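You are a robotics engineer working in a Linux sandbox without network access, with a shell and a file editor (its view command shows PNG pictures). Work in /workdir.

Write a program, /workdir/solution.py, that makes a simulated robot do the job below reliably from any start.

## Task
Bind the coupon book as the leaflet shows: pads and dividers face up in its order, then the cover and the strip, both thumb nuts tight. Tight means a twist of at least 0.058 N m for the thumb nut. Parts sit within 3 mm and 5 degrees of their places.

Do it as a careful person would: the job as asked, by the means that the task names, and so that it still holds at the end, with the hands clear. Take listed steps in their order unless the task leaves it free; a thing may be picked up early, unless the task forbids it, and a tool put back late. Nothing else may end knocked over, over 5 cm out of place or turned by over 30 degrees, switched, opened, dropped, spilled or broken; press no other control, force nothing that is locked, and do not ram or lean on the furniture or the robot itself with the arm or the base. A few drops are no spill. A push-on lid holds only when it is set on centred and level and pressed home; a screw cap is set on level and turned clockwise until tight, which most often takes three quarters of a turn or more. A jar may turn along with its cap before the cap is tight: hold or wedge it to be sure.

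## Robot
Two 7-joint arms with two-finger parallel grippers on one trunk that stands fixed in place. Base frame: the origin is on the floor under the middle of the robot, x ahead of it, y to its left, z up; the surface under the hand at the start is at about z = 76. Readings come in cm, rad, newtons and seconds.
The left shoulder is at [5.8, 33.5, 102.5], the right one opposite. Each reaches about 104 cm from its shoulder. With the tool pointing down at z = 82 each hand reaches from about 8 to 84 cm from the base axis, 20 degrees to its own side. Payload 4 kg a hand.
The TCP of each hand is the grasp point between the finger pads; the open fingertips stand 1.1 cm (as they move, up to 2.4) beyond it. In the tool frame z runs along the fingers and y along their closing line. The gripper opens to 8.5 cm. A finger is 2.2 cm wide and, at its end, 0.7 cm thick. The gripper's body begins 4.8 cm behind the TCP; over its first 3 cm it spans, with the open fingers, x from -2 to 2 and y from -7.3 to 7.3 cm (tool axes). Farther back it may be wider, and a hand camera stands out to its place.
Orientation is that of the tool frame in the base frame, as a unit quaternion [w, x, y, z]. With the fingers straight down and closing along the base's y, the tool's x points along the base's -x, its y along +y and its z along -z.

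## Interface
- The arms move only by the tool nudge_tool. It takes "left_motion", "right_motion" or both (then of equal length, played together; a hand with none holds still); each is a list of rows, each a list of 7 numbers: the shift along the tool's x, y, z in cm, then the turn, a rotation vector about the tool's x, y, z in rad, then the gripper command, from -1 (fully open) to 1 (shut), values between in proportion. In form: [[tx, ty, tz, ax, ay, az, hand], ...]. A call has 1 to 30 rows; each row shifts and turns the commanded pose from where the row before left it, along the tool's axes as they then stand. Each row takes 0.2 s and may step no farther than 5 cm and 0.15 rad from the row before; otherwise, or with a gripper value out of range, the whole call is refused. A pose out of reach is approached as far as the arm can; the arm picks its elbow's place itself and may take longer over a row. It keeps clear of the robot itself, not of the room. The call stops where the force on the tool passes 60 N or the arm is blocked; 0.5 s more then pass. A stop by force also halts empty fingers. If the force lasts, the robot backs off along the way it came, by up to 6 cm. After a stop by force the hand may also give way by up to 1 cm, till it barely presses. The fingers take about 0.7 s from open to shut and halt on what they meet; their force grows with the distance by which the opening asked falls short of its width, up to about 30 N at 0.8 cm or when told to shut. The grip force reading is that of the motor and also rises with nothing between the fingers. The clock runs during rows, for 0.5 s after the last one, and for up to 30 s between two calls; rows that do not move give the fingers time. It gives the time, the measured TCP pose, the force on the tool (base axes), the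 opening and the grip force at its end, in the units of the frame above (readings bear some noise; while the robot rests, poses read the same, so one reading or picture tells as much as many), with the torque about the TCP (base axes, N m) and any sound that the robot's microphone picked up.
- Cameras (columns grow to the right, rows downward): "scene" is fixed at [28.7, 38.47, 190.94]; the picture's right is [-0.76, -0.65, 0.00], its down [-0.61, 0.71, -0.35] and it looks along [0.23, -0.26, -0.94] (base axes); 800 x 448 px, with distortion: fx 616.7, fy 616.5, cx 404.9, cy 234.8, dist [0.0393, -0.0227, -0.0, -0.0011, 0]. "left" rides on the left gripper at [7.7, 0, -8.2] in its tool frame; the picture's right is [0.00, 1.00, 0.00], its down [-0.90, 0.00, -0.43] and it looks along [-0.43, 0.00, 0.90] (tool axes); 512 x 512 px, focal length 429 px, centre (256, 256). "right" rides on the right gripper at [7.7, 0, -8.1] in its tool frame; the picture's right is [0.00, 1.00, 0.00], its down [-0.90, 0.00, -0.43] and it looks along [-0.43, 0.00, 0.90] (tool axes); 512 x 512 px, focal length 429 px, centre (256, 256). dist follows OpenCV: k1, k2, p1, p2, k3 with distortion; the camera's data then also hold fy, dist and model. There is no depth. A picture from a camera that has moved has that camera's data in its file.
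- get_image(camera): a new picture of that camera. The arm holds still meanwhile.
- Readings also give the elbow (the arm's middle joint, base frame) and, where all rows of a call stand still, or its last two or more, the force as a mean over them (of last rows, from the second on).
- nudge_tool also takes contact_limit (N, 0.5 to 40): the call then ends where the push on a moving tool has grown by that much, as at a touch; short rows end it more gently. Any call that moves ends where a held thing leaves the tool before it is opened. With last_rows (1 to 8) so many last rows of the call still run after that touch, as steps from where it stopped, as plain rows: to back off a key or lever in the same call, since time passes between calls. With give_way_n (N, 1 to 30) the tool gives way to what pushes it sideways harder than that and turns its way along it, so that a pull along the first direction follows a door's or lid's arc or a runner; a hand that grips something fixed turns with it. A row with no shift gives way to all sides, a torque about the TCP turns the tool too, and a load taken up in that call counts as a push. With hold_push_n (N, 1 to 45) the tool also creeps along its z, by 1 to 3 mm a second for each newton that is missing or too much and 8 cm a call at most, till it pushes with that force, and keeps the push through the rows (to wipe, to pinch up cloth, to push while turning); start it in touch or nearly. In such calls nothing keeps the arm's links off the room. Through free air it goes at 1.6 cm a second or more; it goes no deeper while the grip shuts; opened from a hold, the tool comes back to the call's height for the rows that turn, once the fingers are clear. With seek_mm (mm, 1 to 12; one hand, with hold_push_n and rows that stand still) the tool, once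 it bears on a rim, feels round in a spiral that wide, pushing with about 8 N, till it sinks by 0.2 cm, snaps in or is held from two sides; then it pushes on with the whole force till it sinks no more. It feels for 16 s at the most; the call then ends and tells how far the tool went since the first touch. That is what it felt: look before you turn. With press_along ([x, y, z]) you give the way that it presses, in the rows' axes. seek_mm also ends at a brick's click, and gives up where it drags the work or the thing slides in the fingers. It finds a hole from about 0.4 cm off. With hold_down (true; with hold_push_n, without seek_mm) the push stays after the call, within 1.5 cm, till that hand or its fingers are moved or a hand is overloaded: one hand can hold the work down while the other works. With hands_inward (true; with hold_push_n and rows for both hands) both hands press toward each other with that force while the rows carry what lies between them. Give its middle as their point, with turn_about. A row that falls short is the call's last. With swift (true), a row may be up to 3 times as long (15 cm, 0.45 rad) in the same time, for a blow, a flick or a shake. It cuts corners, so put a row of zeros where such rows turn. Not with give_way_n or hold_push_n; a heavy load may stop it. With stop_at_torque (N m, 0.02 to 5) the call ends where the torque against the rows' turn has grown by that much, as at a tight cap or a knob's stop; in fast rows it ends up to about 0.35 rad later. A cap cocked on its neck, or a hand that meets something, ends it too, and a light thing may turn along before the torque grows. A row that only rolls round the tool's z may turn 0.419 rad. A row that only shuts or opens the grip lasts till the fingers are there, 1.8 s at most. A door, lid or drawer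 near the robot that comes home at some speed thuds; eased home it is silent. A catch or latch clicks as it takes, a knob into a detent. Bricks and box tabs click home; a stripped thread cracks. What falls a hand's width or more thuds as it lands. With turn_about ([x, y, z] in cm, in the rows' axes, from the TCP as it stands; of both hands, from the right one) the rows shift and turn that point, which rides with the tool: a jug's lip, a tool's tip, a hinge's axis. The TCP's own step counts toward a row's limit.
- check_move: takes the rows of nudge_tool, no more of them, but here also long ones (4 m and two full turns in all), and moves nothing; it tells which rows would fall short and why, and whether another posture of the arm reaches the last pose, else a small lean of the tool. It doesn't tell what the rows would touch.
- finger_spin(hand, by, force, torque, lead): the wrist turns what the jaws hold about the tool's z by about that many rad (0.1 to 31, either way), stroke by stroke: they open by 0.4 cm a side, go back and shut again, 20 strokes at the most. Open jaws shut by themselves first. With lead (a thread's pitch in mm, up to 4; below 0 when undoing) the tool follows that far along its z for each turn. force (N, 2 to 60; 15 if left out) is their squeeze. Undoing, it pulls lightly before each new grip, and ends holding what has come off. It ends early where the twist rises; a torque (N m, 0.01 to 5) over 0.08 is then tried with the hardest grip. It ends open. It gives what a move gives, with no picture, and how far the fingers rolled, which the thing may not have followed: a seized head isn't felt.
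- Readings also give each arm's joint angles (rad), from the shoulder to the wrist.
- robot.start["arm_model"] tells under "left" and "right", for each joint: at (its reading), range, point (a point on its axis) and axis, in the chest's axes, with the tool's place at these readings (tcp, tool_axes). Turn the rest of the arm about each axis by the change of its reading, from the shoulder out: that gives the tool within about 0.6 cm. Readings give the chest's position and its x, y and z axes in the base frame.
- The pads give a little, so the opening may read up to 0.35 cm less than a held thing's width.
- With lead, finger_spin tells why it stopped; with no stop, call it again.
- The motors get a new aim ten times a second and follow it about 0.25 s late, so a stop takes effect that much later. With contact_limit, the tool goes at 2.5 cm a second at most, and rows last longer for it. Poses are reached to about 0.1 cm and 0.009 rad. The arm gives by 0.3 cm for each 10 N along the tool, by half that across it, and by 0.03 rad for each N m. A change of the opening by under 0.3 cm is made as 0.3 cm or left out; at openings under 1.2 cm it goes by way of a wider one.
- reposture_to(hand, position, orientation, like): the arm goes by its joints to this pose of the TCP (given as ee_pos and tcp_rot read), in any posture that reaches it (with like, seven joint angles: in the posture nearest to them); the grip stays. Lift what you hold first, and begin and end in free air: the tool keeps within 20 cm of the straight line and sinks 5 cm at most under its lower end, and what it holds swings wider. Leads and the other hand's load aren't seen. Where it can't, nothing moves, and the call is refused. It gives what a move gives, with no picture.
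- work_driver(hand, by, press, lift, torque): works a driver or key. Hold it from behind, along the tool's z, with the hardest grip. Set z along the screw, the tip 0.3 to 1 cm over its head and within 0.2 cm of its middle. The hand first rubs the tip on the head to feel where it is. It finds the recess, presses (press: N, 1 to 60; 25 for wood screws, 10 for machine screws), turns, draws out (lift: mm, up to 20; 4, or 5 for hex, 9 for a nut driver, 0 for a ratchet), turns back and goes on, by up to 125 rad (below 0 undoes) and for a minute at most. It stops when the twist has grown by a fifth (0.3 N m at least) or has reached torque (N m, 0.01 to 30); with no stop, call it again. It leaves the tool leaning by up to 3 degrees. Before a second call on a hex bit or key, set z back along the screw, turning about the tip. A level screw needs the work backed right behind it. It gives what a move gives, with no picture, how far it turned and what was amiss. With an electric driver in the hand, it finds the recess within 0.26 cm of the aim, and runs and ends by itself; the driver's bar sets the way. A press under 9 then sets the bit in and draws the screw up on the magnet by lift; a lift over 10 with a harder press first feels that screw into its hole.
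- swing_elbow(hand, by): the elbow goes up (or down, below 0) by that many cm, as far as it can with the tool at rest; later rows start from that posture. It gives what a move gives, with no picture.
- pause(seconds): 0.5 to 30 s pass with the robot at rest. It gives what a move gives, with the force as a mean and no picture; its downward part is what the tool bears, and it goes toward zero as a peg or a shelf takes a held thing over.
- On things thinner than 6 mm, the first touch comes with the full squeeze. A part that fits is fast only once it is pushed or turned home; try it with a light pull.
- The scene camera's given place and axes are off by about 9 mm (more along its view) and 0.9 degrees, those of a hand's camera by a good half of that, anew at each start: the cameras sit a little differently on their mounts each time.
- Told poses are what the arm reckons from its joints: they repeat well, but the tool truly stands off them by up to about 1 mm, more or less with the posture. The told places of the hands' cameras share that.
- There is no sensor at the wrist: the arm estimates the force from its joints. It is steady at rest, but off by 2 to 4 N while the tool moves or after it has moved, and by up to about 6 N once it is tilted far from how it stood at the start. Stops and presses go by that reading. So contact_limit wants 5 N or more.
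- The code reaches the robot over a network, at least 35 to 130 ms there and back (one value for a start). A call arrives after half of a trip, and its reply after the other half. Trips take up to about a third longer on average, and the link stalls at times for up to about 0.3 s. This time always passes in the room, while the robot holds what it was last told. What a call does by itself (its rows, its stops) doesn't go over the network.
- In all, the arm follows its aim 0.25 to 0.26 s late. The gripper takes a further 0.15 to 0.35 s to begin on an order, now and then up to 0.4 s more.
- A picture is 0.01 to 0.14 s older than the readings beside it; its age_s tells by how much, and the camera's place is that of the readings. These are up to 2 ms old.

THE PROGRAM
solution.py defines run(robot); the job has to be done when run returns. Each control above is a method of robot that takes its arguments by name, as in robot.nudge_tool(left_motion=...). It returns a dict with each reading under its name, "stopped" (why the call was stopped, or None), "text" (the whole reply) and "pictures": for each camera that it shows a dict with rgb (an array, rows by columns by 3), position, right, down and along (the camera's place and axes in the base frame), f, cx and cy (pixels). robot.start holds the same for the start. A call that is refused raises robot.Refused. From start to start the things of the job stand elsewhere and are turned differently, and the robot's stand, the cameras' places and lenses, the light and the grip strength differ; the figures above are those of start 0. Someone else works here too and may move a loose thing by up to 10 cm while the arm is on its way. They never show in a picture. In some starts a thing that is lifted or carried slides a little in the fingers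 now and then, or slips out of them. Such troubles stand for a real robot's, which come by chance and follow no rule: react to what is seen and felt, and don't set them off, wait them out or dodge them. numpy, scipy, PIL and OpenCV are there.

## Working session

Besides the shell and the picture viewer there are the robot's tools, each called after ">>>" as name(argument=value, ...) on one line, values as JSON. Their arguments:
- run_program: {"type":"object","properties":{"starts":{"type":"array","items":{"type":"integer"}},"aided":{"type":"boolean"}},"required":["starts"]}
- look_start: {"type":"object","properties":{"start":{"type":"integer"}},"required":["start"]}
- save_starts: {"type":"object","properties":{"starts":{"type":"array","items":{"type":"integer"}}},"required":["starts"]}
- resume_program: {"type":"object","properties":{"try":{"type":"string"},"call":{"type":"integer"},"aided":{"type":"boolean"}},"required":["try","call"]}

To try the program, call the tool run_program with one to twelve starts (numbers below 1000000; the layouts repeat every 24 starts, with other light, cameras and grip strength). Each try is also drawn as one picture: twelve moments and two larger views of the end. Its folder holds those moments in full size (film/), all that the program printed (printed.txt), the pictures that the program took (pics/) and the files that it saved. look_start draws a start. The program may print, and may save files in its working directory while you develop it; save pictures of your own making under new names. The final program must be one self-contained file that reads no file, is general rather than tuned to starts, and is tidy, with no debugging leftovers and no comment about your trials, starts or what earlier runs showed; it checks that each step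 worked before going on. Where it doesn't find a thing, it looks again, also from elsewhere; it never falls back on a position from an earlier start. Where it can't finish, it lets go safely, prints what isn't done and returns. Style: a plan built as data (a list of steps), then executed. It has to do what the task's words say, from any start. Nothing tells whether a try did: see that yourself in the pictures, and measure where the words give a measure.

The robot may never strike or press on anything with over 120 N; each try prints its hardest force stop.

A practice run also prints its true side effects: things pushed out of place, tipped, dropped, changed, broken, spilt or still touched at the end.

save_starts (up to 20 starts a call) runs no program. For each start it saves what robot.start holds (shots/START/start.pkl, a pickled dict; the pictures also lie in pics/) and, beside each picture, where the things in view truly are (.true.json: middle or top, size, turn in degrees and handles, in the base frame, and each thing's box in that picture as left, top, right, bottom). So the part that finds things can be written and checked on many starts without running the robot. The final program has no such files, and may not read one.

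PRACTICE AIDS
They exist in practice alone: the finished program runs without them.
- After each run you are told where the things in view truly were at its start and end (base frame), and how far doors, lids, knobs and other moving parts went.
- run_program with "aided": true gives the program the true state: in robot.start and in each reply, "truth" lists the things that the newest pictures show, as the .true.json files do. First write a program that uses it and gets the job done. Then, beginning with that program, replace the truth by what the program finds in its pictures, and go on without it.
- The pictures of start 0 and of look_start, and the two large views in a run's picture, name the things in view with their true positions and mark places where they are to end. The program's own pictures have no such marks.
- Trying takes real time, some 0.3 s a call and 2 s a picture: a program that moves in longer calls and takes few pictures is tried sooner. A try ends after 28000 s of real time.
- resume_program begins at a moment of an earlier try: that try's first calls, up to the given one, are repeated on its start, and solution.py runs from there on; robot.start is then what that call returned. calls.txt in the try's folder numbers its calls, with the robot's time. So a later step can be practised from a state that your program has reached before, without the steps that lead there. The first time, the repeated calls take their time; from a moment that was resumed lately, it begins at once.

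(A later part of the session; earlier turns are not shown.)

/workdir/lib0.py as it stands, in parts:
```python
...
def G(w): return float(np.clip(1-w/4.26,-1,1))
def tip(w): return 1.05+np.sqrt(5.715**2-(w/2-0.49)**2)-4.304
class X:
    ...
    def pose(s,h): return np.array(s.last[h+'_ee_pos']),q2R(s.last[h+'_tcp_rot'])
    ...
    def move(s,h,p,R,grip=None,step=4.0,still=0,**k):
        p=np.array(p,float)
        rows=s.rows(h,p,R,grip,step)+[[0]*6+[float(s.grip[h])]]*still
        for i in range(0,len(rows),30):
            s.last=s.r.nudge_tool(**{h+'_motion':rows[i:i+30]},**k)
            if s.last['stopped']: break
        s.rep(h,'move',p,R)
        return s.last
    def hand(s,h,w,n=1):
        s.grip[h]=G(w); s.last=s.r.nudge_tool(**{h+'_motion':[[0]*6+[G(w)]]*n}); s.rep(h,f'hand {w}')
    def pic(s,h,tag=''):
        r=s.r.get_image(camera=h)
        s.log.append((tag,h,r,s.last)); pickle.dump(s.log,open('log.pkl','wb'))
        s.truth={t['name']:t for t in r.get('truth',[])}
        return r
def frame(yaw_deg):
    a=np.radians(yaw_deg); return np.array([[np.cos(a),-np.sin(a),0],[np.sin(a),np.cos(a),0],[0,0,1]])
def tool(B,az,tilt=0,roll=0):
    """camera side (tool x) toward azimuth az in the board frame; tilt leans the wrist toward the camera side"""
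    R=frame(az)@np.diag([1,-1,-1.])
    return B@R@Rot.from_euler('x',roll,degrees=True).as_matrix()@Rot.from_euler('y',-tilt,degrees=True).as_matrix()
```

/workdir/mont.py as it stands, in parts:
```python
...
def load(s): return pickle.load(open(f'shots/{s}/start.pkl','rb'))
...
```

```bash
cd /workdir; cat kin.py; echo -----; cat vis0.py; echo ----; cat t2.py; echo -----; cat t3.py; echo ----; cat mm.py crop.py sel.py
```

```text
import numpy as np
from scipy.spatial.transform import Rotation as Rot
def skew(a): return np.array([[0,-a[2],a[1]],[a[2],0,-a[0]],[-a[1],a[0],0]])
class Kin:
    def __init__(s,start,h):
        m=start['arm_model'][h]; s.at=np.array(m['at']); s.lim=np.array(m['range'])
        C=np.array(start['chest axes']).T; c=np.array(start['chest position'])
        s.pt=np.array(m['point'])@C.T+c; s.ax=np.array(m['axis'])@C.T; s.ax/=np.linalg.norm(s.ax,axis=1)[:,None]
        s.tcp=C@np.array(m['tcp'])+c; s.R=Rot.from_matrix(C@np.array(m['tool_axes']).T).as_matrix()
        s.K=[skew(a) for a in s.ax]; s.K2=[k@k for k in s.K]
    def fk(s,q):
        R=np.eye(3);t=np.zeros(3);P=np.empty((7,3));A=np.empty((7,3))
        for i in range(7):
            P[i]=R@s.pt[i]+t;A[i]=R@s.ax[i];d=q[i]-s.at[i]
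            R=R@(np.eye(3)+np.sin(d)*s.K[i]+(1-np.cos(d))*s.K2[i]); t=P[i]-R@s.pt[i]
        return R@s.tcp+t,R@s.R,P,A
    def ik(s,p,R,q0,n=60):
        q=np.array(q0,float)
        for _ in range(n):
            x,Q,P,A=s.fk(q)
            e=np.r_[(p-x)/30,Rot.from_matrix(R@Q.T).as_rotvec()]
            if np.abs(e).max()<2e-4: return q,True
            J=np.vstack([np.cross(A,x-P).T/30,A.T])
            dq=J.T@np.linalg.solve(J@J.T+1e-3*np.eye(6),e)
            q=np.clip(q+dq*min(1,0.3/np.abs(dq).max()),s.lim[:,0],s.lim[:,1])
        return q,False
-----
import numpy as np, cv2
from scipy.spatial.transform import Rotation as Rot
from scipy.optimize import least_squares
def T(R=np.eye(3),p=(0,0,0)):
    M=np.eye(4);M[:3,:3]=R;M[:3,3]=p;return M
def Tv(v): return T(Rot.from_rotvec(v[3:]).as_matrix(),v[:3])
def inv(M): return T(M[:3,:3].T,-M[:3,:3].T@M[:3,3])
def ap(M,p): return p@M[:3,:3].T+M[:3,3]
def camT(c): return T(Rot.from_matrix(np.array([c['right'],c['down'],c['along']]).T).as_matrix(),c['position'])
def proj(p,f=428.6): return p[:,:2]/p[:,2:]*f+255.5
def seg(a,b,n=30,m=0.15):
    a=np.array(a,float);b=np.array(b,float);L=np.linalg.norm(b-a)
    return a+np.linspace(m/L,1-m/L,n)[:,None]*(b-a),np.tile((b-a)/L,(n,1))
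def ring(c,r,a0=0,a1=2*np.pi,n=24):
    a=a0+(np.arange(n)+.5)/n*(a1-a0); return np.array(c)+r*np.c_[np.cos(a),np.sin(a),0*a],np.c_[-np.sin(a),np.cos(a),0*a]
def measure(img,px,nrm,rng):
    s=np.arange(-rng,rng+.01,.5); t=np.c_[-nrm[:,1],nrm[:,0]]
    prof=0
    for k in (-1,0,1):
        g=(px+k*t)[:,None]+s[None,:,None]*nrm[:,None]
        prof=prof+cv2.remap(img,g[...,0].astype('f4'),g[...,1].astype('f4'),cv2.INTER_CUBIC,borderMode=cv2.BORDER_REPLICATE)/3
    d=np.linalg.norm(prof[:,2:]-prof[:,:-2],axis=2); s=s[1:-1]
    w=d*np.exp(-.5*(s/rng*1.3)**2); w[:,0]=w[:,-1]=0
    pk=(d[:,1:-1]>=d[:,2:])&(d[:,1:-1]>=d[:,:-2]); w[:,1:-1]*=pk
    i=np.clip(w.argmax(1),1,len(s)-2); r=np.arange(len(px)); a,b,c=d[r,i-1],d[r,i],d[r,i+1]
    return s[i]+.5*np.clip(.5*(a-c)/(a-2*b+c-1e-6),-1,1),w[r,i]
----
from vis0 import *; from lib0 import *
import sys
log=[l for l in pickle.load(open('runs/005_start9/log.pkl','rb')) if l[0]=='cal']
mode=sys.argv[1]
M0=T(np.array([[0,1,0],[-np.cos(.4451),0,-np.sin(.4451)],[-np.sin(.4451),0,np.cos(.4451)]]).T,(7.7,0,-8.1))
views=[]
for tag,h,r,l in log:
    c=r['pictures'][h]; 
    C=camT(c) if mode=='cam' else T(camT(c)[:3,:3]@M0[:3,:3].T,l[h+'_ee_pos'])@M0
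    views.append((cv2.GaussianBlur(c['rgb'].astype('f4'),(0,0),.6),C))
def model(g,eye):
    th,pu,pv,pr,H,ch,tr=g
    E=[];lab=[]
    cs=np.array([[-6.2,-2.8],[6.2,-2.8],[6.2,2.8],[-6.2,2.8]])
    for i in range(4):
        a,b=cs[i],cs[(i+1)%4]; n=np.array([b[1]-a[1],a[0]-b[0]]); z=0 if (eye[:2]-a)@n>0 else th
        E.append(seg([*a,z],[*b,z]));lab+= [i]*len(E[-1][0])
    for u in(-pu,pu):
        c=np.array([u,pv]); d=eye[:2]-c; an=np.arctan2(d[1],d[0])
        for sg in(-1,1):
            e=c+pr*np.array([np.cos(an+sg*np.pi/2),np.sin(an+sg*np.pi/2)])
            E.append((np.c_[np.tile(e,(20,1)),np.linspace(th+.2,H-.4,20)],np.tile([0,0,1.],(20,1))));lab+=[4]*20
        E.append(ring([*c,th],pr,an-1.3,an+1.3,8));lab+=[5]*8
        E.append(ring([*c,H],tr,an+np.pi-.8,an+np.pi+.8,6));lab+=[6]*6
    return np.vstack([e[0] for e in E]),np.vstack([e[1] for e in E]),np.array(lab)
x=np.r_[np.zeros(6),44.5,36,76.6,-np.pi/2,.3,4,1.9,.25,5.4,.1,.17]
def geo(x,C,eye=None):
    O=Tv(np.r_[x[6:9],0,0,x[9]]); M=inv(C@Tv(x[:6]))@O
    e=inv(M)[:3,3] if eye is None else eye
    P,t,lab=model(x[10:],e); p=proj(ap(M,P)); q=proj(ap(M,P+.01*t))-p; q/=np.linalg.norm(q,axis=1)[:,None]
    return p,np.c_[q[:,1],-q[:,0]],lab,e
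for rng in (25,20,12,8,5,3,3,3):
    obs=[]
    for img,C in views:
        p,n,lab,e=geo(x,C); s,w=measure(img,p,n,rng); ok=(w>4)&(p>3).all(1)&(p<508).all(1)
        if rng>6: ok&=lab<4
        obs.append((p+s[:,None]*n,n,ok,e,lab))
    x0=x.copy()
    def res(x): return np.concatenate([((geo(x,C,o[3])[0]-o[0])*o[1]).sum(1)[o[2]] for (img,C),o in zip(views,obs)]+[(x-x0)[10:]*(300 if rng>6 else 1)])
    x=least_squares(res,x,loss='cauchy',f_scale=max(.5,rng/6),max_nfev=15).x
    print(rng,x[:3],np.degrees(x[3:6]),x[6:9],np.degrees(x[9]),x[10:],np.median(np.abs(res(x))))
ims=[]
for (img,C),o in zip(views,obs):
    def r1(d):
        y=x.copy();y[6:10]+=d; return ((geo(y,C,o[3])[0]-o[0])*o[1]).sum(1)[o[2]]
    d=least_squares(r1,np.zeros(4),loss='cauchy',f_scale=.5).x
    print('view off',d[:3],np.degrees(d[3]).round(2),np.median(np.abs(r1(d))).round(2),[np.median(r1(d)[o[4][o[2]]==k]).round(2) for k in range(7)])
-----
from vis0 import *; from lib0 import *
import sys
log=[l for l in pickle.load(open('runs/005_start9/log.pkl','rb')) if l[0] in('held','blue')]
M0=T(np.array([[0,1,0],[-np.cos(.4451),0,-np.sin(.4451)],[-np.sin(.4451),0,np.cos(.4451)]]).T,(7.7,0,-8.1))
dM=Tv(np.r_[-0.04,-0.25,-0.62,np.radians([-0.1,-0.1,0])])
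def model(g,eye):
    th,hl,pv,pr,hw=g;pu=4
    E=[];lab=[]
    cs=np.array([[-hl,-hw],[hl,-hw],[hl,hw],[-hl,hw]])
    for i in range(4):
        a,b=cs[i],cs[(i+1)%4]; n=np.array([b[1]-a[1],a[0]-b[0]]); z=-th if (eye[:2]-a)@n>0 else 0
        E.append(seg([*a,z],[*b,z]));lab+= [i]*len(E[-1][0])
    for k,u in enumerate((-pu,pu)):
        E.append(ring([u,pv,0],pr));lab+=[4+k]*24
    return np.vstack([e[0] for e in E]),np.vstack([e[1] for e in E]),np.array(lab)
for tag,h,r,l in log:
    c=r['pictures'][h]; H=T(camT(c)[:3,:3]@M0[:3,:3].T,l[h+'_ee_pos']); C=H@M0@dM
    img=cv2.GaussianBlur(c['rgb'].astype('f4'),(0,0),.6)
    O0=T(frame(-90),(40,18,78)) if tag=='blue' else H@T(np.diag([-1,1,-1.]),(0,0,1.27))
    x=np.r_[np.zeros(6),.6,6,1.8,.3,2.7]
    def geo(x,eye=None):
        M=inv(C)@O0@Tv(x[:6]); e=inv(M)[:3,3] if eye is None else eye
        P,t,lab=model(x[6:],e); p=proj(ap(M,P)); q=proj(ap(M,P+.01*t))-p; q/=np.linalg.norm(q,axis=1)[:,None]
        return p,np.c_[q[:,1],-q[:,0]],lab,e
    for rng in (10,8,5,3,3,3):
        p,n,lab,e=geo(x); s,w=measure(img,p,n,rng); ok=(w>4)&(p>3).all(1)&(p<508).all(1); o=p+s[:,None]*n
        x0=x.copy()
        res=lambda x: np.r_[((geo(x,e)[0]-o)*n).sum(1)[ok],(x-x0)[6:]*np.array([1000,1,1,1,1])*(300 if rng>6 else 1)]
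        x=least_squares(res,x,loss='cauchy',f_scale=max(.4,rng/8),max_nfev=15).x
    O=O0@Tv(x[:6]); I=inv(H)@O
    print(tag,'world',O[:3,3],'hand',I[:3,3],np.degrees(x[3:6]),x[6:],np.median(np.abs(res(x))))

    if l is log[1][3] or l is log[4][3]:
        v=cv2.resize(c['rgb'][:,:,::-1],None,fx=3,fy=3,interpolation=cv2.INTER_CUBIC)
        for a in geo(x)[0]: cv2.circle(v,tuple(((a+.5)*3*16-8).astype(int)),20,(0,0,255),-1,cv2.LINE_AA,4)
        cv2.imwrite('tmp/a.png',v[350:,350:1200])
----
import sys,cv2,numpy as np
# usage: mm.py cols scale files...
c=int(sys.argv[1]); s=float(sys.argv[2]); fs=sys.argv[3:]
ims=[cv2.imread(f) for f in fs]
ims=[cv2.resize(i,None,fx=s,fy=s,interpolation=cv2.INTER_CUBIC if s>1 else cv2.INTER_AREA) for i in ims]
H=max(i.shape[0] for i in ims);Wd=max(i.shape[1] for i in ims)
out=np.zeros((H*((len(ims)+c-1)//c),Wd*c,3),np.uint8)
for k,(i,f) in enumerate(zip(ims,fs)):
    i=i.copy(); cv2.putText(i,f.split('/')[-1][:-4],(3,14),0,.5,(0,255,0),1)
    out[k//c*H:k//c*H+i.shape[0],k%c*Wd:k%c*Wd+i.shape[1]]=i
cv2.imwrite('/workdir/tmp/a.png',out)
import sys,cv2,numpy as np
# usage: crop.py cols scale half file:x:y ...
c=int(sys.argv[1]); s=float(sys.argv[2]); r=int(sys.argv[3])
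ims=[]
for a in sys.argv[4:]:
    f,x,y=a.split(':'); im=cv2.imread(f); x=int(x);y=int(y)
    im=cv2.copyMakeBorder(im,r,r,r,r,cv2.BORDER_CONSTANT)[y:y+2*r,x:x+2*r]
    ims.append(cv2.resize(im,None,fx=s,fy=s,interpolation=cv2.INTER_CUBIC))
while len(ims)%c: ims.append(ims[0]*0)
cv2.imwrite('/workdir/tmp/a.png',np.vstack([np.hstack(ims[i:i+c]) for i in range(0,len(ims),c)]))
import pickle,sys,cv2,numpy as np
log=pickle.load(open(sys.argv[1]+'/log.pkl','rb')); key=sys.argv[2]; c=int(sys.argv[3]); s=float(sys.argv[4])
ims=[]
for i,(tag,h,r,l) in enumerate(log):
    if any(k in tag for k in key.split(',')):
        im=cv2.resize(r['pictures'][h]['rgb'][:,:,::-1],None,fx=s,fy=s,interpolation=cv2.INTER_AREA if s<1 else cv2.INTER_CUBIC); cv2.putText(im,f'{i} {tag}',(3,14),0,.5,(0,255,0),1); ims.append(im)
while len(ims)%c: ims.append(ims[0]*0)
cv2.imwrite('/workdir/tmp/a.png',np.vstack([np.hstack(ims[i:i+c]) for i in range(0,len(ims),c)]))
```

>>> resume_program(try="runs/008_start9", call=214, aided=true)

```text
start 9: the program ran to its end; ended at 243 s after 8 calls; force stops 0; side effects: none; picture: runs/009_start9/film.png
truly, at the start (base frame, cm): blue coupon pad middle [40.0, 18.0, 77.7], turned -90.0 degrees; teal tab divider middle [40.0, 53.4, 77.5], turned -90.0 degrees; green coupon pad middle [48.7, 70.5, 77.7], turned -90.0 degrees; brown tab divider middle [48.7, 0.9, 77.5], turned -90.0 degrees; yellow coupon pad middle [40.0, 1.5, 77.7], turned -90.0 degrees; red tab divider middle [31.3, 69.9, 77.5], turned -90.0 degrees; orange coupon pad middle [31.3, 54.0, 77.7], turned -90.0 degrees; white tab divider middle [48.7, 17.4, 77.5], turned -90.0 degrees; pink coupon pad middle [40.0, 70.5, 77.7], turned -90.0 degrees; floral front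 cover middle [31.3, 18.0, 77.5], turned -90.0 degrees; binding strip middle [48.7, 54.0, 77.5], turned -90.0 degrees; thumb nut middle [36.3, 36.4, 77.2], turned 120.0 degrees; thumb nut middle [36.3, 29.2, 77.2], turned 47.0 degrees; box lid middle [62.0, -1.0, 85.7], turned -90.0 degrees; gift box middle [62.0, -1.0, 80.8], turned -90.0 degrees; blue card offcut middle [66.0, 13.0, 76.0], turned -28.0 degrees
truly, at the end (base frame, cm): blue coupon pad middle [44.5, 36.0, 77.2], turned -91.0 degrees; teal tab divider middle [44.4, 35.5, 77.6], turned -90.0 degrees; green coupon pad middle [44.5, 35.9, 77.9], turned -90.0 degrees; brown tab divider middle [44.4, 35.4, 78.3], turned -90.0 degrees; yellow coupon pad middle [39.7, 27.6, 77.9], turned -90.0 degrees; red tab divider middle [31.3, 69.9, 77.5], turned -90.0 degrees; orange coupon pad middle [31.3, 54.0, 77.7], turned -90.0 degrees; white tab divider middle [48.7, 17.4, 77.5], turned -90.0 degrees; pink coupon pad middle [40.0, 70.5, 77.7], turned -90.0 degrees; floral front cover middle [31.3, 18.0, 77.5], turned -90.0 degrees; binding strip middle [48.7, 54.0, 77.5], turned -90.0 degrees; thumb nut middle [36.3, 36.4, 77.2], turned 120.0 degrees; thumb nut middle [36.2, 29.2, 77.2], turned 47.0 degrees; grey work board middle [39.5, 36.0, 76.7], turned -90.0 degrees; back cover middle [44.4, 36.0, 79.3], turned -90.0 degrees; book leaflet middle [62.6, 35.9, 89.3], turned -90.0 degrees
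truly, parts that move: lemon print bag clip lever turns from 0 (shut) to 20 (open) degrees: -0 at the start, -0 to -0 on the way, -0 at the end; grey floral bag clip lever turns from 0 (shut) to 20 (open) degrees: -0 at the start, -0 to -0 on the way, -0 at the end; top right drawer cabinet drawer slides from 0 (shut) to 315 (open) mm: 0 at the start, 0 to 0 on the way, 0 at the end; second right drawer cabinet drawer slides from 0 (shut) to 315 (open) mm: 0 at the start, 0 to 0 on the way, 0 at the end
== yellow
move l [38.26  9.92 86.07] err [ 0.04  -0.07  -0.046] rot [ 0.    0.   -0.16] F [1.2, 2.4, 0.3] M [-0.26, 0.28, -0.01] w 6.32 0.1 stop None q [ 0.73  0.46  0.15  1.95 -0.09  0.74 -2.09]  t 234.0
move l [38.2  10.04 81.12] err [-0.02   0.05   0.004] rot [0.   0.16 0.4 ] F [1.5, 1.3, -0.1] M [-0.14, 0.21, 0.16] w 6.32 0.1 stop None q [ 0.71  0.55  0.13  2.   -0.13  0.59 -2.07]  t 234.9
move l [38.31 10.02 79.1 ] err [ 0.09   0.03  -0.016] rot [ 0.    0.   -0.16] F [1.9, 0.8, -0.8] M [-0.08, 0.45, 0.25] w 6.32 0.0 stop None q [ 0.7   0.6   0.12  2.02 -0.14  0.53 -2.05]  t 236.5
hand 4.5 l [38.3  10.03 79.1 ]  F [1.8, 0.8, -0.8] M [-0.07, 0.45, 0.28] w 4.52 0.0 stop None q [ 0.7   0.6   0.12  2.02 -0.14  0.53 -2.05]  t 237.6
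move l [38.17  9.98 81.12] err [-0.05  -0.01   0.004] rot [-0.   -0.16 -0.16] F [1.7, -0.7, -0.9] M [0.19, 0.2, -0.08] w 4.52 0.1 stop None q [ 0.7   0.55  0.12  2.   -0.11  0.59 -2.08]  t 238.6
move l [35.72 27.98 81.27] err [-0.08 -0.05  0.07] rot [-0.32  0.    0.16] F [0.7, -1.1, -1.1] M [0.32, 0.05, 0.1] w 4.52 0.1 stop None q [ 0.23  0.42  0.09  2.3  -0.11  0.43 -1.62]  t 241.2
move l [37.81 36.07 84.76] err [0.01 0.04 0.06] rot [0.41 0.08 0.16] F [1.1, 1.3, -0.9] M [-0.14, 0.04, -0.14] w 4.52 0.1 stop None q [-0.02  0.35  0.09  2.2  -0.04  0.58 -1.43]  t 242.7
{'name': 'yellow coupon pad', 'centre': [39.7, 27.6, 77.9], 'size': [12.0, 5.4, 0.6], 'yaw': -90.0, 'tilt': 22, 'foot_top_z': [76.6, 79.2]} {'name': 'back cover', 'centre': [44.4, 36.0, 79.3], 'size': [12.4, 5.6, 5.4], 'yaw': -90.0, 'tilt': 0, 'foot_top_z': [76.6, 82.0]}
```

```bash
cd /workdir; sed -n 195,230p runs/008_start9/calls.txt | cut -c1-200; grep -n "yellow" runs/008_start9/printed.txt | cut -c1-400; ls runs/009_start9 runs/009_start9/pics
```

```text
195 211.7 s nudge_tool
196 211.7 s get_image
197 212.7 s nudge_tool
198 214.0 s nudge_tool
199 216.8 s nudge_tool
200 216.8 s get_image
201 218.6 s nudge_tool
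202 219.7 s nudge_tool
203 221.1 s nudge_tool
204 221.1 s get_image
205 224.3 s nudge_tool
206 224.3 s get_image
207 226.2 s nudge_tool
208 227.5 s nudge_tool
209 228.9 s nudge_tool
210 228.9 s get_image
211 229.7 s nudge_tool
212 231.0 s nudge_tool
213 232.4 s nudge_tool
214 232.4 s get_image
215 234.2 s nudge_tool
216 235.7 s nudge_tool
217 238.5 s nudge_tool
218 238.5 s get_image
219 240.5 s nudge_tool
220 241.7 s nudge_tool
221 243.0 s nudge_tool
222 243.1 s get_image
223 245.7 s nudge_tool
224 245.7 s get_image
225 246.7 s nudge_tool
226 248.2 s nudge_tool
227 249.6 s nudge_tool
228 249.6 s get_image
229 250.4 s nudge_tool
230 251.8 s nudge_tool
45:== yellow
57:[('yellow coupon pad', [38.2, 10.0, 77.7], -89.0, 0), ('back cover', [44.5, 36.0, 79.3], -90.0, 0)]
64:[('yellow coupon pad', [38.2, 10.0, 77.7], -89.0, 0)]
runs/009_start9:
calls.txt
film
film.png
log.pkl
pics
printed.txt
solution.py

runs/009_start9/pics:
251_left.json
251_left.png
260_left.json
260_left.png
```

View /workdir/runs/009_start9/film.png

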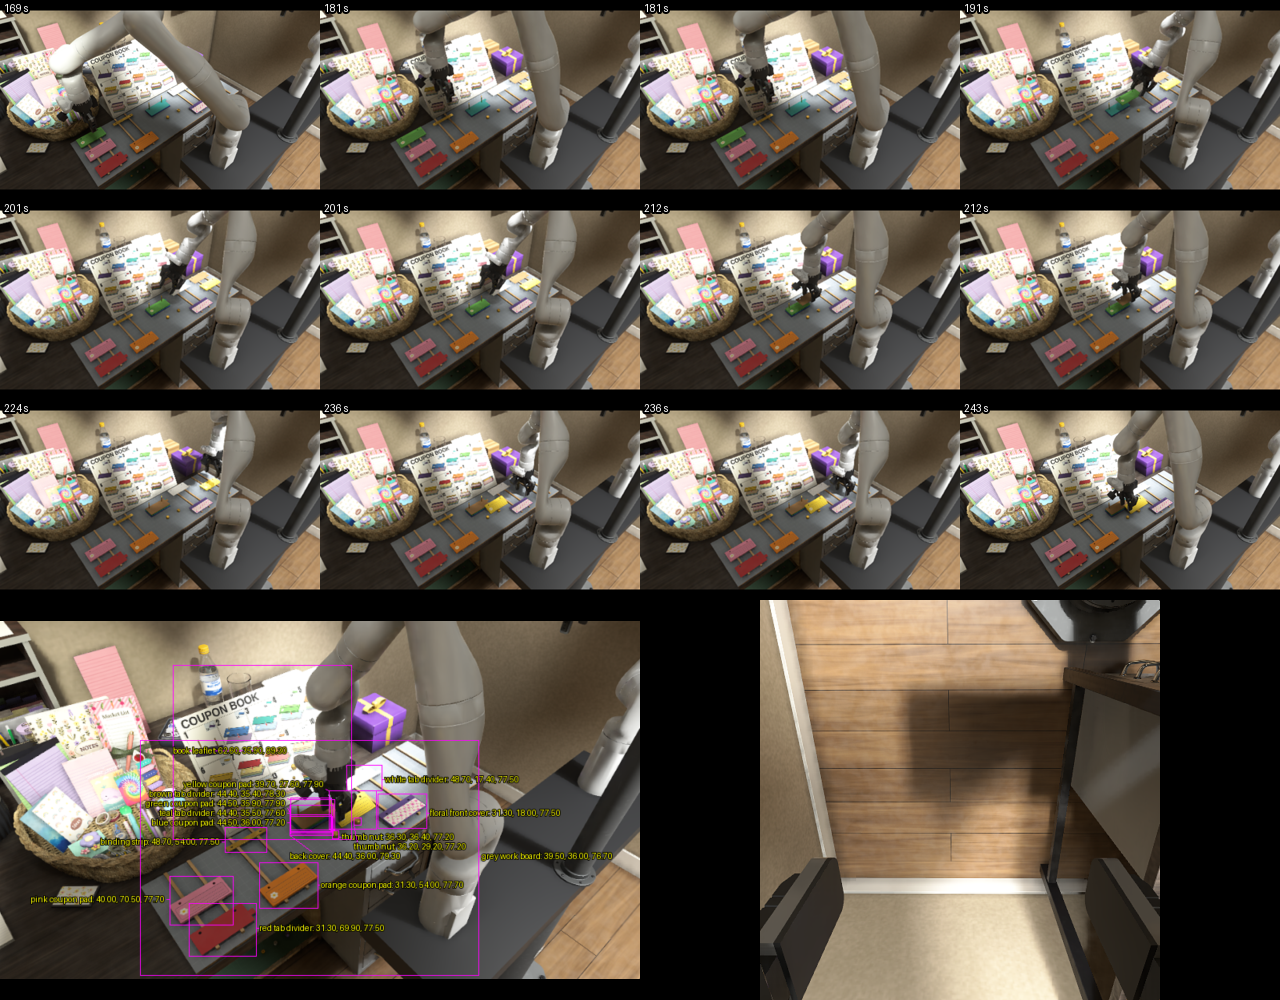

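```bash
cd /workdir; cut -c1-170 runs/008_start9/printed.txt | sed -n 40,100p; wc -l runs/008_start9/calls.txt; tail -22 runs/008_start9/calls.txt; tail -12 runs/009_start9/calls.txt; head -3 runs/008_start9/calls.txt;  head -3 runs/009_start9/calls.txt
```

```text
move l [44.37 36.01 82.87] err [ 0.01  0.03 -0.02] rot [-0.15  0.14 -0.25] F [1.4, 1.2, 0.8] M [-0.06, 0.44, 0.21] w 5.41 17.7 stop None q [ 0.01  0.46  0.13  2.11 -0.14 
move l [44.34 36.04 80.59] err [-0.02  0.06  0.  ] rot [ 0.33 -0.19 -0.07] F [1.6, 0.6, 1.5] M [0.01, 0.24, 0.18] w 5.41 18.4 stop None q [ 0.    0.52  0.12  2.14 -0.16  
hand 6.4 l [44.35 36.04 80.59]  F [1.6, 0.6, 1.5] M [0.0, 0.24, 0.19] w 6.36 0.0 stop None q [ 0.    0.52  0.12  2.14 -0.16  0.41 -1.33]  t 219.7
move l [44.31 35.96 87.65] err [-0.05 -0.02  0.06] rot [-0.08 -0.11 -0.08] F [0.9, 0.3, 1.2] M [0.1, 0.39, -0.19] w 6.36 0.1 stop None q [ 0.04  0.36  0.17  2.06 -0.12  0
[('brown tab divider', [44.5, 35.5, 78.3], -90.0, 0)]
== yellow
[[-1.  0.  0.]
 [ 0.  1.  0.]
 [ 0.  0. -1.]]
move l [40.17  1.57 86.02] err [ 0.15   0.08  -0.146] rot [ 0.16 -0.    0.16] F [1.6, 0.7, -0.7] M [-0.08, 0.32, 0.13] w 6.36 0.0 stop None q [ 0.83  0.58  0.13  1.72 -0.
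move l [39.99  1.43 81.16] err [-0.03  -0.06  -0.006] rot [-0.24  0.24  0.  ] F [0.7, -0.8, 0.6] M [0.13, 0.38, -0.04] w 6.36 0.1 stop None q [ 0.82  0.66  0.11  1.77 -0.
move l [40.01  1.52 79.17] err [-0.01   0.03   0.004] rot [ 0.24 -0.08  0.  ] F [1.8, 0.9, 1.1] M [-0.08, 0.18, 0.26] w 6.36 0.1 stop None q [ 0.82  0.7   0.12  1.78 -0.1
hand 5.1000000000000005 l [40.02  1.51 79.2 ]  F [1.9, 0.9, 1.2] M [-0.08, 0.19, 0.27] w 5.41 16.6 stop None q [ 0.82  0.69  0.12  1.78 -0.11  0.67 -2.22]  t 228.9
move l [38.99  1.45 80.66] err [-0.03  -0.04  -0.006] rot [ 0.24 -0.24  0.  ] F [1.9, 0.6, -1.2] M [0.11, 0.3, -0.03] w 5.41 16.6 stop None q [ 0.85  0.65  0.12  1.8  -0.
move l [38.08  1.53 86.89] err [0.06 0.02 0.09] rot [-0.16  0.16  0.  ] F [1.8, -0.5, -1.4] M [0.16, 0.24, 0.05] w 5.41 17.2 stop None q [ 0.86  0.53  0.14  1.77 -0.1   0
move l [38.98 15.11 86.95] err [ -1.24 -17.4   -0.35] rot [-0.41 -0.08  0.  ] F [2.0, 0.8, -0.1] M [0.04, 0.07, 0.01] w 4.79 0.1 stop stopped in row 4 (left hand): the he
   EXTRA {'stopped in row 4 (left hand)': 'the held thing left the tool; the commanded pose is now the measured one'}
[('yellow coupon pad', [38.2, 10.0, 77.7], -89.0, 0), ('back cover', [44.5, 36.0, 79.3], -90.0, 0)]
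move l [44.48 36.02 84.81] err [-0.04  0.01  0.01] rot [-0.49  0.   -0.16] F [0.9, -0.6, -0.2] M [0.01, 0.07, -0.11] w 5.08 0.1 stop None q [ 0.06  0.46  0.2   2.   -0.15
move l [44.53 35.98 84.11] err [ 0.01 -0.03  0.01] rot [ 0.41 -0.08 -0.16] F [2.0, 1.3, -0.5] M [-0.2, 0.41, 0.13] w 5.08 0.1 stop None q [ 0.08  0.48  0.2   2.01 -0.14  
move l [44.6  36.02 83.08] err [ 0.08  0.01 -0.02] rot [0.   0.32 0.4 ] F [1.9, -1.2, -0.3] M [0.11, 0.36, 0.19] w 5.08 0.0 stop None q [ 0.06  0.5   0.2   2.01 -0.16  0.
move l [44.53 36.02 80.68] err [0.01 0.01 0.08] rot [ 0.08 -0.41 -0.16] F [2.1, 0.0, 0.9] M [0.02, 0.45, 0.16] w 5.08 0.0 stop None q [ 0.05  0.55  0.18  2.05 -0.18  0.55
hand 6.4 l [44.52 36.03 80.68]  F [2.2, -0.1, 0.9] M [0.04, 0.46, 0.16] w 6.39 0.0 stop None q [ 0.05  0.55  0.18  2.05 -0.18  0.55 -1.32]  t 241.7
move l [44.55 35.97 87.76] err [ 0.03 -0.04 -0.04] rot [ 0.16 -0.   -0.08] F [1.8, 1.5, -0.6] M [-0.22, 0.45, -0.13] w 6.39 0.2 stop None q [ 0.09  0.41  0.23  1.96 -0.12
[('yellow coupon pad', [38.2, 10.0, 77.7], -89.0, 0)]
== red
[[-1.  0.  0.]
 [ 0.  1.  0.]
 [ 0.  0. -1.]]
move l [31.35 70.41 86.08] err [-0.07   0.02  -0.086] rot [-0.24  0.08 -0.16] F [0.9, 0.5, 0.9] M [-0.09, 0.42, -0.05] w 6.39 0.1 stop None q [-0.81  0.56  0.26  1.77 -0.
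move l [31.44 70.31 81.17] err [ 0.02  -0.08   0.004] rot [-0.   -0.16  0.4 ] F [1.3, 0.8, 0.3] M [-0.14, 0.32, 0.18] w 6.39 0.1 stop None q [-0.82  0.64  0.23  1.82 -0.2
move l [31.39 70.52 79.21] err [-0.03   0.13   0.044] rot [ 0.08 -0.08 -0.08] F [1.4, 0.3, 0.2] M [-0.07, 0.19, -0.02] w 6.39 0.2 stop None q [-0.83  0.68  0.22  1.83 -0.
hand 5.1000000000000005 l [31.4  70.53 79.22]  F [1.3, 0.6, 2.1] M [-0.11, 0.17, -0.02] w 5.41 17.2 stop None q [-0.83  0.68  0.22  1.83 -0.23  0.66 -0.39]  t 249.6
move l [30.41 70.32 80.64] err [-0.01  -0.07  -0.026] rot [ 0.    0.   -0.08] F [1.9, 0.0, -0.5] M [0.11, 0.4, -0.11] w 5.41 17.0 stop None q [-0.84  0.64  0.23  1.84 -0.
move l [29.5  70.54 86.72] err [ 0.1   0.01 -0.1 ] rot [-0.08  0.08 -0.16] F [1.7, 0.0, -1.3] M [-0.02, 0.4, -0.08] w 5.41 17.6 stop None q [-0.83  0.53  0.27  1.79 -0.18
move l [40.23 32.64 87.32] err [0.03 0.01 0.  ] rot [-0.16  0.32  0.  ] F [0.7, -1.2, -0.6] M [0.1, 0.24, 0.11] w 5.41 17.9 stop None q [ 0.13  0.34  0.17  2.1  -0.09  0.
[('red tab divider', [40.2, 32.0, 85.6], -90.0, 0), ('back cover', [44.5, 36.0, 79.3], -90.0, 0)]
move l [44.53 36.17 84.92] err [0.03 0.04 0.1 ] rot [ 0.32 -0.   -0.08] F [1.5, 0.4, -0.5] M [-0.08, 0.36, 0.05] w 4.85 0.0 stop stopped in row 2 (left hand): the held th
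   EXTRA {'stopped in row 2 (left hand)': 'the held thing left the tool; the commanded pose is now the measured one'}
move l [44.54 36.1  84.11] err [ 0.04 -0.03 -0.01] rot [ 0.32 -0.   -0.08] F [1.7, -0.8, -0.5] M [0.16, 0.35, 0.24] w 5.17 0.0 stop None q [ 0.04  0.48  0.17  2.01 -0.12 
move l [44.53 36.09 83.12] err [ 0.03 -0.04  0.  ] rot [-0.24 -0.08 -0.08] F [1.3, 0.5, -0.4] M [-0.01, 0.14, -0.08] w 5.17 0.0 stop None q [ 0.02  0.5   0.15  2.02 -0.13
move l [44.44 36.12 81.22] err [-0.06 -0.01  0.  ] rot [ 0.    0.32 -0.08] F [3.1, -0.4, -0.6] M [0.11, 0.62, 0.15] w 5.17 0.0 stop None q [ 0.03  0.54  0.15  2.03 -0.14 
hand 6.4 l [44.44 36.14 81.22]  F [3.0, -0.2, -0.7] M [0.06, 0.54, 0.06] w 6.44 0.0 stop None q [ 0.03  0.54  0.15  2.03 -0.14  0.58 -1.35]  t 263.0
move l [44.54 36.15 87.88] err [0.04 0.02 0.06] rot [-0.   -0.16 -0.08] F [1.7, -0.5, -1.0] M [-0.02, 0.29, -0.17] w 6.44 0.0 stop None q [ 0.06  0.4   0.19  1.96 -0.1   
[('red tab divider', [44.7, 35.3, 80.5], -85.0, 49)]
== orange
[[-1.  0.  0.]
 [ 0.  1.  0.]
 [ 0.  0. -1.]]
move l [31.27 54.04 86.09] err [-0.05   0.05  -0.076] rot [-0.08 -0.08 -0.08] F [2.1, 0.1, 0.3] M [0.17, 0.23, 0.1] w 6.44 0.1 stop None q [-0.5   0.34  0.26  2.16 -0.14 
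move l [31.32 53.96 81.2 ] err [ 0.    -0.03   0.034] rot [-0.16  0.   -0.08] F [1.1, -0.9, -0.8] M [0.44, 0.23, 0.1] w 6.44 0.1 stop None q [-0.53  0.46  0.21  2.22 -0.2
move l [31.33 54.06 79.14] err [ 0.01   0.07  -0.026] rot [-0.16  0.   -0.08] F [1.0, 0.7, -0.4] M [0.03, 0.25, 0.3] w 6.44 0.0 stop None q [-0.56  0.52  0.18  2.23 -0.23
hand 5.1000000000000005 l [31.33 54.06 79.15]  F [1.1, 0.6, -0.4] M [0.02, 0.24, 0.29] w 5.41 17.2 stop None q [-0.56  0.52  0.18  2.23 -0.23  0.41 -0.63]  t 270.6
move l [30.36 53.92 80.71] err [ 0.04  -0.07   0.044] rot [ 0.32  0.16 -0.16] F [1.9, 0.3, 0.2] M [0.16, 0.36, -0.13] w 5.41 18.0 stop None q [-0.55  0.46  0.21  2.25 -0.
move l [29.26 54.12 86.76] err [-0.07  0.06  0.01] rot [ 0.08 -0.24  0.4 ] F [2.3, 2.6, 0.2] M [-0.35, 0.46, -0.07] w 5.41 17.6 stop None q [-0.52  0.3   0.28  2.2  -0.14
move l [40.26 32.47 87.2 ] err [ 0.03 -0.09 -0.05] rot [-0.24  0.08 -0.16] F [-0.2, 1.5, -1.9] M [-0.2, 0.11, 0.07] w 5.41 17.5 stop None q [ 0.12  0.34  0.14  2.1  -0.08
[('orange coupon pad', [40.2, 32.4, 85.8], -90.0, 0), ('back cover', [44.5, 36.0, 79.3], -90.0, 0)]
move l [44.51 36.1  84.75] err [-0.02  0.04  0.  ] rot [ 0.08 -0.08  0.  ] F [-0.1, -0.1, 2.2] M [-0.09, -0.05, 0.15] w 5.41 18.0 stop None q [ 0.03  0.46  0.15  2.   -0.
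move l [44.56 36.09 84.14] err [0.03 0.03 0.09] rot [-0.   -0.16  0.16] F [2.5, 0.0, 3.5] M [-0.08, 0.19, 0.24] w 5.41 17.5 stop None q [ 0.02  0.48  0.15  2.01 -0.11  0.
move l [44.52 36.06 84.  ] err [-0.01  0.    0.95] rot [-0.08 -0.41  0.16] F [1.1, 0.3, 2.7] M [-0.11, 0.12, 0.2] w 5.41 17.6 stop stopped in row 5 (left hand): the force
   EXTRA {'stopped in row 5 (left hand)': "the force on the tool changed by as much as was asked; the commanded pose now lies on the row's line, as far along as the tool 
271 runs/008_start9/calls.txt
250 275.2 s get_image
251 276.3 s nudge_tool
252 277.9 s nudge_tool
253 279.4 s nudge_tool
254 280.2 s nudge_tool
255 281.7 s nudge_tool
256 283.3 s nudge_tool
257 284.1 s nudge_tool
258 285.6 s nudge_tool
259 287.5 s nudge_tool
260 288.3 s nudge_tool
261 290.1 s nudge_tool
262 292.0 s nudge_tool
263 292.8 s nudge_tool
264 294.3 s nudge_tool
265 296.3 s nudge_tool
266 297.0 s nudge_tool
267 298.6 s nudge_tool
268 300.3 s nudge_tool
269 301.0 s nudge_tool
270 302.6 s nudge_tool
271 304.6 s nudge_tool
211 228.1 s nudge_tool
212 229.4 s nudge_tool
213 232.0 s nudge_tool
214 232.0 s get_image
215 234.0 s nudge_tool
216 234.9 s nudge_tool
217 236.5 s nudge_tool
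218 237.6 s nudge_tool
219 238.6 s nudge_tool
220 241.2 s nudge_tool
221 242.7 s nudge_tool
222 242.8 s get_image
1 3.6 s nudge_tool
2 5.9 s nudge_tool
3 7.5 s nudge_tool
1 3.6 s nudge_tool
2 5.9 s nudge_tool
3 7.5 s nudge_tool
```

```bash
cd /workdir; sed -n '/^def run/,$p' runs/008_start9/solution.py; python3 -c "
import pickle,json
for s in (6,8,9,13,14,16,17,18,22):
    t=json.load(open(f'shots/{s}/pics/000_scene.true.json'))
    t=t if isinstance(t,list) else t.get('things',t)
    print(s,[(x['name'],x['centre']) for x in t if 'strip' in x['name'] or 'nut' in x['name'] or 'back' in x['name']])
"
```

```text
def run(robot):
    x=X(robot); h='left'; x.grip[h]=G(6.4)
    o=np.array([48.72,53.99,0]); B=frame(-90)
    W=lambda u,v,z: o+B@np.array([u,v,z])
    for u in (-20,-17,-14,-11,-8):
        x.move(h,W(u,4,97),tool(B,270),still=2,grip=-1); x.pic(h,'basket')
    x.move(h,W(0,-5,97),tool(B,180))
    top=77.65
    for name,u,v,wd,th,ou,tl,ro in [('green',-16.5,0,5.4,.6,4.5,30,7),('brown',52.5,0,5.4,.2,0,0,5),('yellow',52.5,-8.7,5.4,.6,0,0,0),('red',-16.4,-17.3,5.4,.2,0,0,0),('orange',0,-17.4,5.4,.6,0,0,0),('white',36,0,5.4,.2,0,0,5),('pink',-16.5,-8.7,5.4,.6,0,25,0),('cover',36,-17.4,5.6,.25,0,0,0),('strip',0,0,1.5,.3,0,0,0)]:
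        print('==',name)
        R=tool(B,180,-tl,-ro); print(B.T@R)
        cs=np.array([[a*1.1,b*wd/2+c*b*.7,tip(wd)] for a in(-1,1) for b in(-1,1) for c in (0,1)])@R.T
        low=cs[:,2].min(); k=cs[:,2].argmin()
        zl=76.75 if ro else 77.15 if not tl else 76.9
        # TCP so that the closing line passes the middle of the piece
        P=W(u+ou,v,zl-low); mid=P+R[:,2]*(P[2]-77.6)/-R[2,2]; P[:2]+=W(u+ou,v,0)[:2]-mid[:2]
        off=P-W(u,v,77.4)
        x.move(h,P-R[:,2]*7,R,grip=G(wd+.9)); x.pic(h,'look '+name)
        x.move(h,P-R[:,2]*2,R)
        x.move(h,P,R,step=.5,contact_limit=10); x.hand(h,wd-.3); x.pic(h,'grip '+name)
        off=x.pose(h)[0]-W(u,v,77.4)
        x.move(h,P+[0,0,1.5]-B[:,1]*1,R,step=2);x.move(h,W(u,v-2,85)+off,R,step=2)
        x.move(h,W(21.5,-8.5,85.5)+off,R,still=2); r=x.pic(h,'hover '+name)
        print([(t['name'],t['centre'],t['yaw'],t['tilt']) for t in r['truth'] if t['name']=='back cover' or name in t['name']])
        pv=-4.2+(1.8 if name=='strip' else 0)
        for du,dv in [(0,0),(.1,0),(-.1,0),(0,.1),(0,-.1),(0,.2),(0,-.2)]:
            x.move(h,W(18+du,pv+dv,83)+off,R); x.move(h,W(18+du,pv+dv,82.3)+off,R,step=.15)
            x.move(h,W(18+du,pv+dv,81.3)+off,R,step=.1,contact_limit=6)
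            if not x.last['stopped']: break
        else: return
        x.pic(h,'in '+name)
        x.move(h,W(18+du,pv+dv,top+0.1+(77.4-zl))+off,R,step=.4,contact_limit=8)
        x.hand(h,wd+1); top+=th
        x.move(h,W(18,-4.2,86)+off,R,step=2); r=x.pic(h,'after '+name)
        print([(t['name'],t['centre'],t['yaw'],t['tilt']) for t in r['truth'] if name in t['name']])
6 [('binding strip', [48.7, 59.0, 77.5]), ('thumb nut', [49.9, 33.1, 77.2]), ('thumb nut', [28.7, 10.6, 77.2]), ('back cover', [44.5, 41.0, 79.3])]
8 [('binding strip', [48.7, 59.0, 77.5]), ('thumb nut', [31.2, 31.9, 77.2]), ('thumb nut', [50.5, 41.9, 77.2]), ('back cover', [44.5, 41.0, 79.3])]
9 [('binding strip', [48.7, 54.0, 77.5]), ('thumb nut', [36.3, 36.4, 77.2]), ('thumb nut', [36.3, 29.2, 77.2])]
13 [('binding strip', [48.7, 54.0, 77.5]), ('thumb nut', [49.2, 26.9, 77.2])]
14 [('binding strip', [48.7, 59.0, 77.5]), ('thumb nut', [34.7, 40.9, 77.2]), ('thumb nut', [46.1, 50.9, 77.2]), ('back cover', [44.5, 41.0, 79.3])]
16 [('binding strip', [48.7, 59.0, 77.5]), ('thumb nut', [38.9, 44.6, 77.2]), ('thumb nut', [27.1, 39.9, 77.2]), ('back cover', [44.5, 41.0, 79.3])]
17 [('binding strip', [48.7, 54.0, 77.5]), ('thumb nut', [37.4, 38.1, 77.2]), ('thumb nut', [28.6, 5.7, 77.2]), ('back cover', [44.5, 36.0, 79.3])]
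18 [('binding strip', [53.7, 54.0, 77.5]), ('thumb nut', [32.9, 41.3, 77.2]), ('thumb nut', [41.8, 40.4, 77.2])]
22 [('binding strip', [53.7, 54.0, 77.5]), ('thumb nut', [44.5, 43.9, 77.2]), ('thumb nut', [33.1, 28.2, 77.2]), ('back cover', [49.5, 36.0, 79.3])]
```

```bash
cd /workdir; cp lib0.py solution.py; cat >> solution.py <<'EOF'
def run(robot):
    x=X(robot); h='left'; x.grip[h]=G(6.4)
    o=np.array([48.72,58.99,0]); B=frame(-90)
    W=lambda u,v,z: o+B@np.array([u,v,z])
    x.move('right',[30,-45,110],x.pose('right')[1])
    x.move(h,W(0,-10,100),tool(B,180))
    top=76.85
    for name,u,v,wd,th,ou,tl,ro in [('blue',36,-8.7,5.4,.6,0,0,0),('teal',0,-8.7,5.4,.2,0,0,0),('green',-16.5,0,5.4,.6,4.5,30,7),('brown',52.5,0,5.4,.2,0,0,5),('yellow',52.5,-8.7,5.4,.6,0,0,0),('red',-16.5,-17.4,5.4,.2,0,0,0),('orange',0,-17.4,5.4,.6,0,0,0),('white',36,0,5.4,.2,0,0,5),('pink',-16.5,-8.7,5.4,.6,0,0,0),('cover',36,-17.4,5.6,.25,0,0,0),('strip',0,0,1.5,.3,0,0,0)]:
        print('==',name)
        R=tool(B,180,-tl,-ro)
        cs=np.array([[a*1.1,b*wd/2+c*b*.7,tip(wd)] for a in(-1,1) for b in(-1,1) for c in (0,1)])@R.T
        low=cs[:,2].min(); k=cs[:,2].argmin()
        zl=76.75 if ro else 77.1 if not tl else 76.9
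        P=W(u+ou,v,zl-low); mid=P+R[:,2]*(P[2]-77.6)/-R[2,2]; P[:2]+=W(u+ou,v,0)[:2]-mid[:2]
        x.move(h,P-R[:,2]*9,R,grip=G(wd+.9))
        x.move(h,P-R[:,2]*2,R)
        x.move(h,P,R,step=.5,contact_limit=10); x.hand(h,wd-(.9 if th>.2 else .9))
        off=x.pose(h)[0]-W(u,v,77.4)
        x.move(h,P+[0,0,2]-B[:,1]*.5,R,step=2);x.move(h,W(u,v-2,84)+off,R,step=2);x.move(h,W(18,-11,84)+off,R,step=3)
        r=x.pic(h,'hover '+name)
        tt={t['name']:t for t in r['truth']}; pc=[t for n,t in tt.items() if name in n and n!='back cover'][0]
        print(pc,tt.get('back cover'))
        if x.last[h+'_grip_force']<5: return
        pv=-4.2+(1.8 if name=='strip' else 0)
        c=np.array(pc['centre'])-(B[:,0]*.6 if th==.2 else 0); e=(x.pose(h)[0]-c)[:2]-off[:2]; print('in hand shift',e)
        if np.abs(e).max()>.1: off[:2]+=e
        for du,dv in [(0,0),(.1,0),(-.1,0),(0,.1),(0,-.1),(0,.2),(0,-.2)]:
            x.move(h,W(18+du,pv+dv,83)+off,R,step=2); x.move(h,W(18+du,pv+dv,82.3)+off,R,step=.15)
            x.move(h,W(18+du,pv+dv,81.3)+off,R,step=.1,contact_limit=6)
            if not x.last['stopped']: break
        else: return
        if x.last[h+'_grip_force']<5: return
        x.move(h,W(18+du,pv+dv,top+0.1+(77.4-zl))+off,R,step=.4,contact_limit=8)
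        x.hand(h,wd+1); top+=th
        x.move(h,W(18,-4.2,85)+off,R,step=2)
    r=x.pic(h,'after '+name)
    print([(t['name'],t['centre'],t['yaw'],t['tilt']) for t in r['truth']])
EOF
```

```text
(no output)
```

>>> run_program(starts=[14], aided=true)

```text
start 14: the program ran to its end; ended at 232 s after 157 calls; force stops 0; side effects: none; picture: runs/010_start14/film.png
truly, at the start (base frame, cm): blue coupon pad middle [40.0, 23.0, 77.7], turned -90.0 degrees; teal tab divider middle [40.0, 58.4, 77.5], turned -90.0 degrees; green coupon pad middle [48.7, 75.5, 77.7], turned -90.0 degrees; brown tab divider middle [48.7, 5.9, 77.5], turned -90.0 degrees; yellow coupon pad middle [40.0, 6.5, 77.7], turned -90.0 degrees; red tab divider middle [31.3, 74.9, 77.5], turned -90.0 degrees; orange coupon pad middle [31.3, 59.0, 77.7], turned -90.0 degrees; white tab divider middle [48.7, 22.4, 77.5], turned -90.0 degrees; pink coupon pad middle [40.0, 75.5, 77.7], turned -90.0 degrees; floral front cover middle [31.3, 23.0, 77.5], turned -90.0 degrees; binding strip middle [48.7, 59.0, 77.5], turned -90.0 degrees; thumb nut middle [34.7, 40.9, 77.2], turned 139.0 degrees; thumb nut middle [46.1, 50.9, 77.2], turned 54.0 degrees; book leaflet middle [62.6, 40.9, 89.3], turned -90.0 degrees; back cover middle [44.5, 41.0, 79.3], turned -90.0 degrees; box lid middle [62.0, 4.0, 85.7], turned -90.0 degrees
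truly, at the end (base frame, cm): blue coupon pad middle [44.5, 41.0, 77.2], turned -90.0 degrees; teal tab divider middle [44.4, 40.4, 77.5], turned -91.0 degrees; green coupon pad middle [44.5, 40.9, 77.9], turned -91.0 degrees; brown tab divider middle [44.5, 40.3, 78.3], turned -91.0 degrees; yellow coupon pad middle [44.5, 40.9, 78.7], turned -90.0 degrees; red tab divider middle [44.5, 40.4, 79.0], turned -90.0 degrees; orange coupon pad middle [44.5, 40.9, 79.4], turned -91.0 degrees; white tab divider middle [44.5, 40.3, 79.8], turned -91.0 degrees; pink coupon pad middle [44.4, 41.0, 80.1], turned -90.0 degrees; floral front cover middle [44.5, 40.9, 80.6], turned -90.0 degrees; binding strip middle [46.3, 41.0, 80.9], turned -91.0 degrees; thumb nut middle [34.7, 40.9, 77.2], turned 139.0 degrees; thumb nut middle [46.1, 50.9, 77.2], turned 54.0 degrees; back cover middle [44.5, 40.9, 79.3], turned -90.0 degrees; grey work board middle [39.5, 41.0, 76.7], turned -90.0 degrees; book leaflet middle [62.6, 40.9, 89.3], turned -90.0 degrees
truly, parts that move: top right drawer cabinet drawer slides from 0 (shut) to 315 (open) mm: 0 at the start, 0 to 0 on the way, 0 at the end; lemon print bag clip lever turns from 0 (shut) to 20 (open) degrees: -0 at the start, -0 to -0 on the way, -0 at the end
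14, 0.14] w 1.47 24.6 stop None q [-0.22  0.65  0.56  1.66 -0.41  0.95 -0.64]  t 220.9
move l [37.82 41.13 86.31] err [0.02 0.09 0.05] rot [-0.   -0.16 -0.16] F [-0.3, 0.8, -0.6] M [-0.18, 0.11, 0.16] w 1.47 24.3 stop None q [ 0.22  0.36  0.6   2.18 -0.32  0.68 -0.96]  t 222.9
{'name': 'binding strip', 'centre': [37.8, 41.2, 84.3], 'size': [10.8, 1.5, 0.3], 'yaw': -91.0, 'tilt': 0, 'foot_top_z': [84.1, 84.4]} {'name': 'back cover', 'centre': [44.5, 41.0, 79.3], 'size': [12.4, 5.6, 5.4], 'yaw': -90.0, 'tilt': 0, 'foot_top_z': [76.6, 82.0]}
in hand shift [-0.06 -0.12]
move l [46.26 40.91 85.22] err [-0.08 -0.01 -0.04] rot [-0.08 -0.08 -0.32] F [-0.8, 0.0, -0.4] M [-0.05, -0.05, 0.02] w 1.47 23.8 stop None q [ 0.21  0.54  0.58  1.93 -0.41  0.79 -0.97]  t 224.7
move l [46.42 40.89 84.57] err [ 0.08 -0.03  0.01] rot [0.32 0.16 0.32] F [-1.7, 0.7, -0.7] M [-0.12, -0.23, 0.16] w 1.47 24.6 stop None q [ 0.21  0.56  0.58  1.93 -0.41  0.78 -0.98]  t 226.3
move l [46.29 40.84 83.63] err [-0.05 -0.08  0.07] rot [-0.   -0.16  0.32] F [-0.6, 0.9, -0.2] M [0.11, 0.17, -0.07] w 1.47 24.9 stop None q [ 0.2   0.57  0.56  1.95 -0.44  0.75 -0.96]  t 229.1
move l [46.29 40.89 83.53] err [-0.05 -0.03 -0.03] rot [-0.41  0.24 -0.16] F [-0.3, -1.0, -1.2] M [-0.02, 0.05, 0.18] w 1.47 24.9 stop None q [ 0.19  0.57  0.55  1.94 -0.43  0.76 -0.95]  t 229.8
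hand 2.5 l [46.39 40.97 83.56]  F [-0.5, -0.1, -0.9] M [-0.18, 0.03, 0.1] w 2.49 0.0 stop None q [ 0.18  0.57  0.55  1.93 -0.44  0.76 -0.95]  t 231.0
move l [44.54 40.87 87.26] err [ 0.   -0.05  0.  ] rot [ 0.16 -0.   -0.32] F [-0.8, -0.5, -0.7] M [0.09, -0.04, 0.08] w 2.49 0.1 stop None q [ 0.24  0.47  0.61  1.96 -0.36  0.82 -1.  ]  t 232.2
[('blue coupon pad', [44.5, 41.0, 77.2], -90.0, 0), ('teal tab divider', [44.4, 40.4, 77.5], -91.0, 0), ('green coupon pad', [44.5, 40.9, 77.9], -91.0, 0), ('brown tab divider', [44.5, 40.3, 78.3], -91.0, 0), ('yellow coupon pad', [44.5, 40.9, 78.7], -90.0, 0), ('red tab divider', [44.5, 40.4, 79.0], -90.0, 0), ('orange coupon pad', [44.5, 40.9, 79.4], -91.0, 0), ('white tab divider', [44.5, 40.3, 79.8], -91.0, 0), ('pink coupon pad', [44.4, 41.0, 80.1], -90.0, 0), ('floral front cover', [44.5, 40.9, 80.6], -90.0, 0), ('binding strip', [46.3, 41.0, 80.9], -91.0, 0), ('thumb nut', [34.7, 40.9, 77.2], 139.0, 0), ('thumb nut', [46.1, 50.9, 77.2], 54.0, 0), ('back cover', [44.5, 40.9, 79.3], -90.0, 0), ('grey work board', [39.5, 41.0, 76.7], -90.0, 0), ('book leaflet', [62.6, 40.9, 89.3], -90.0, 0)]
```

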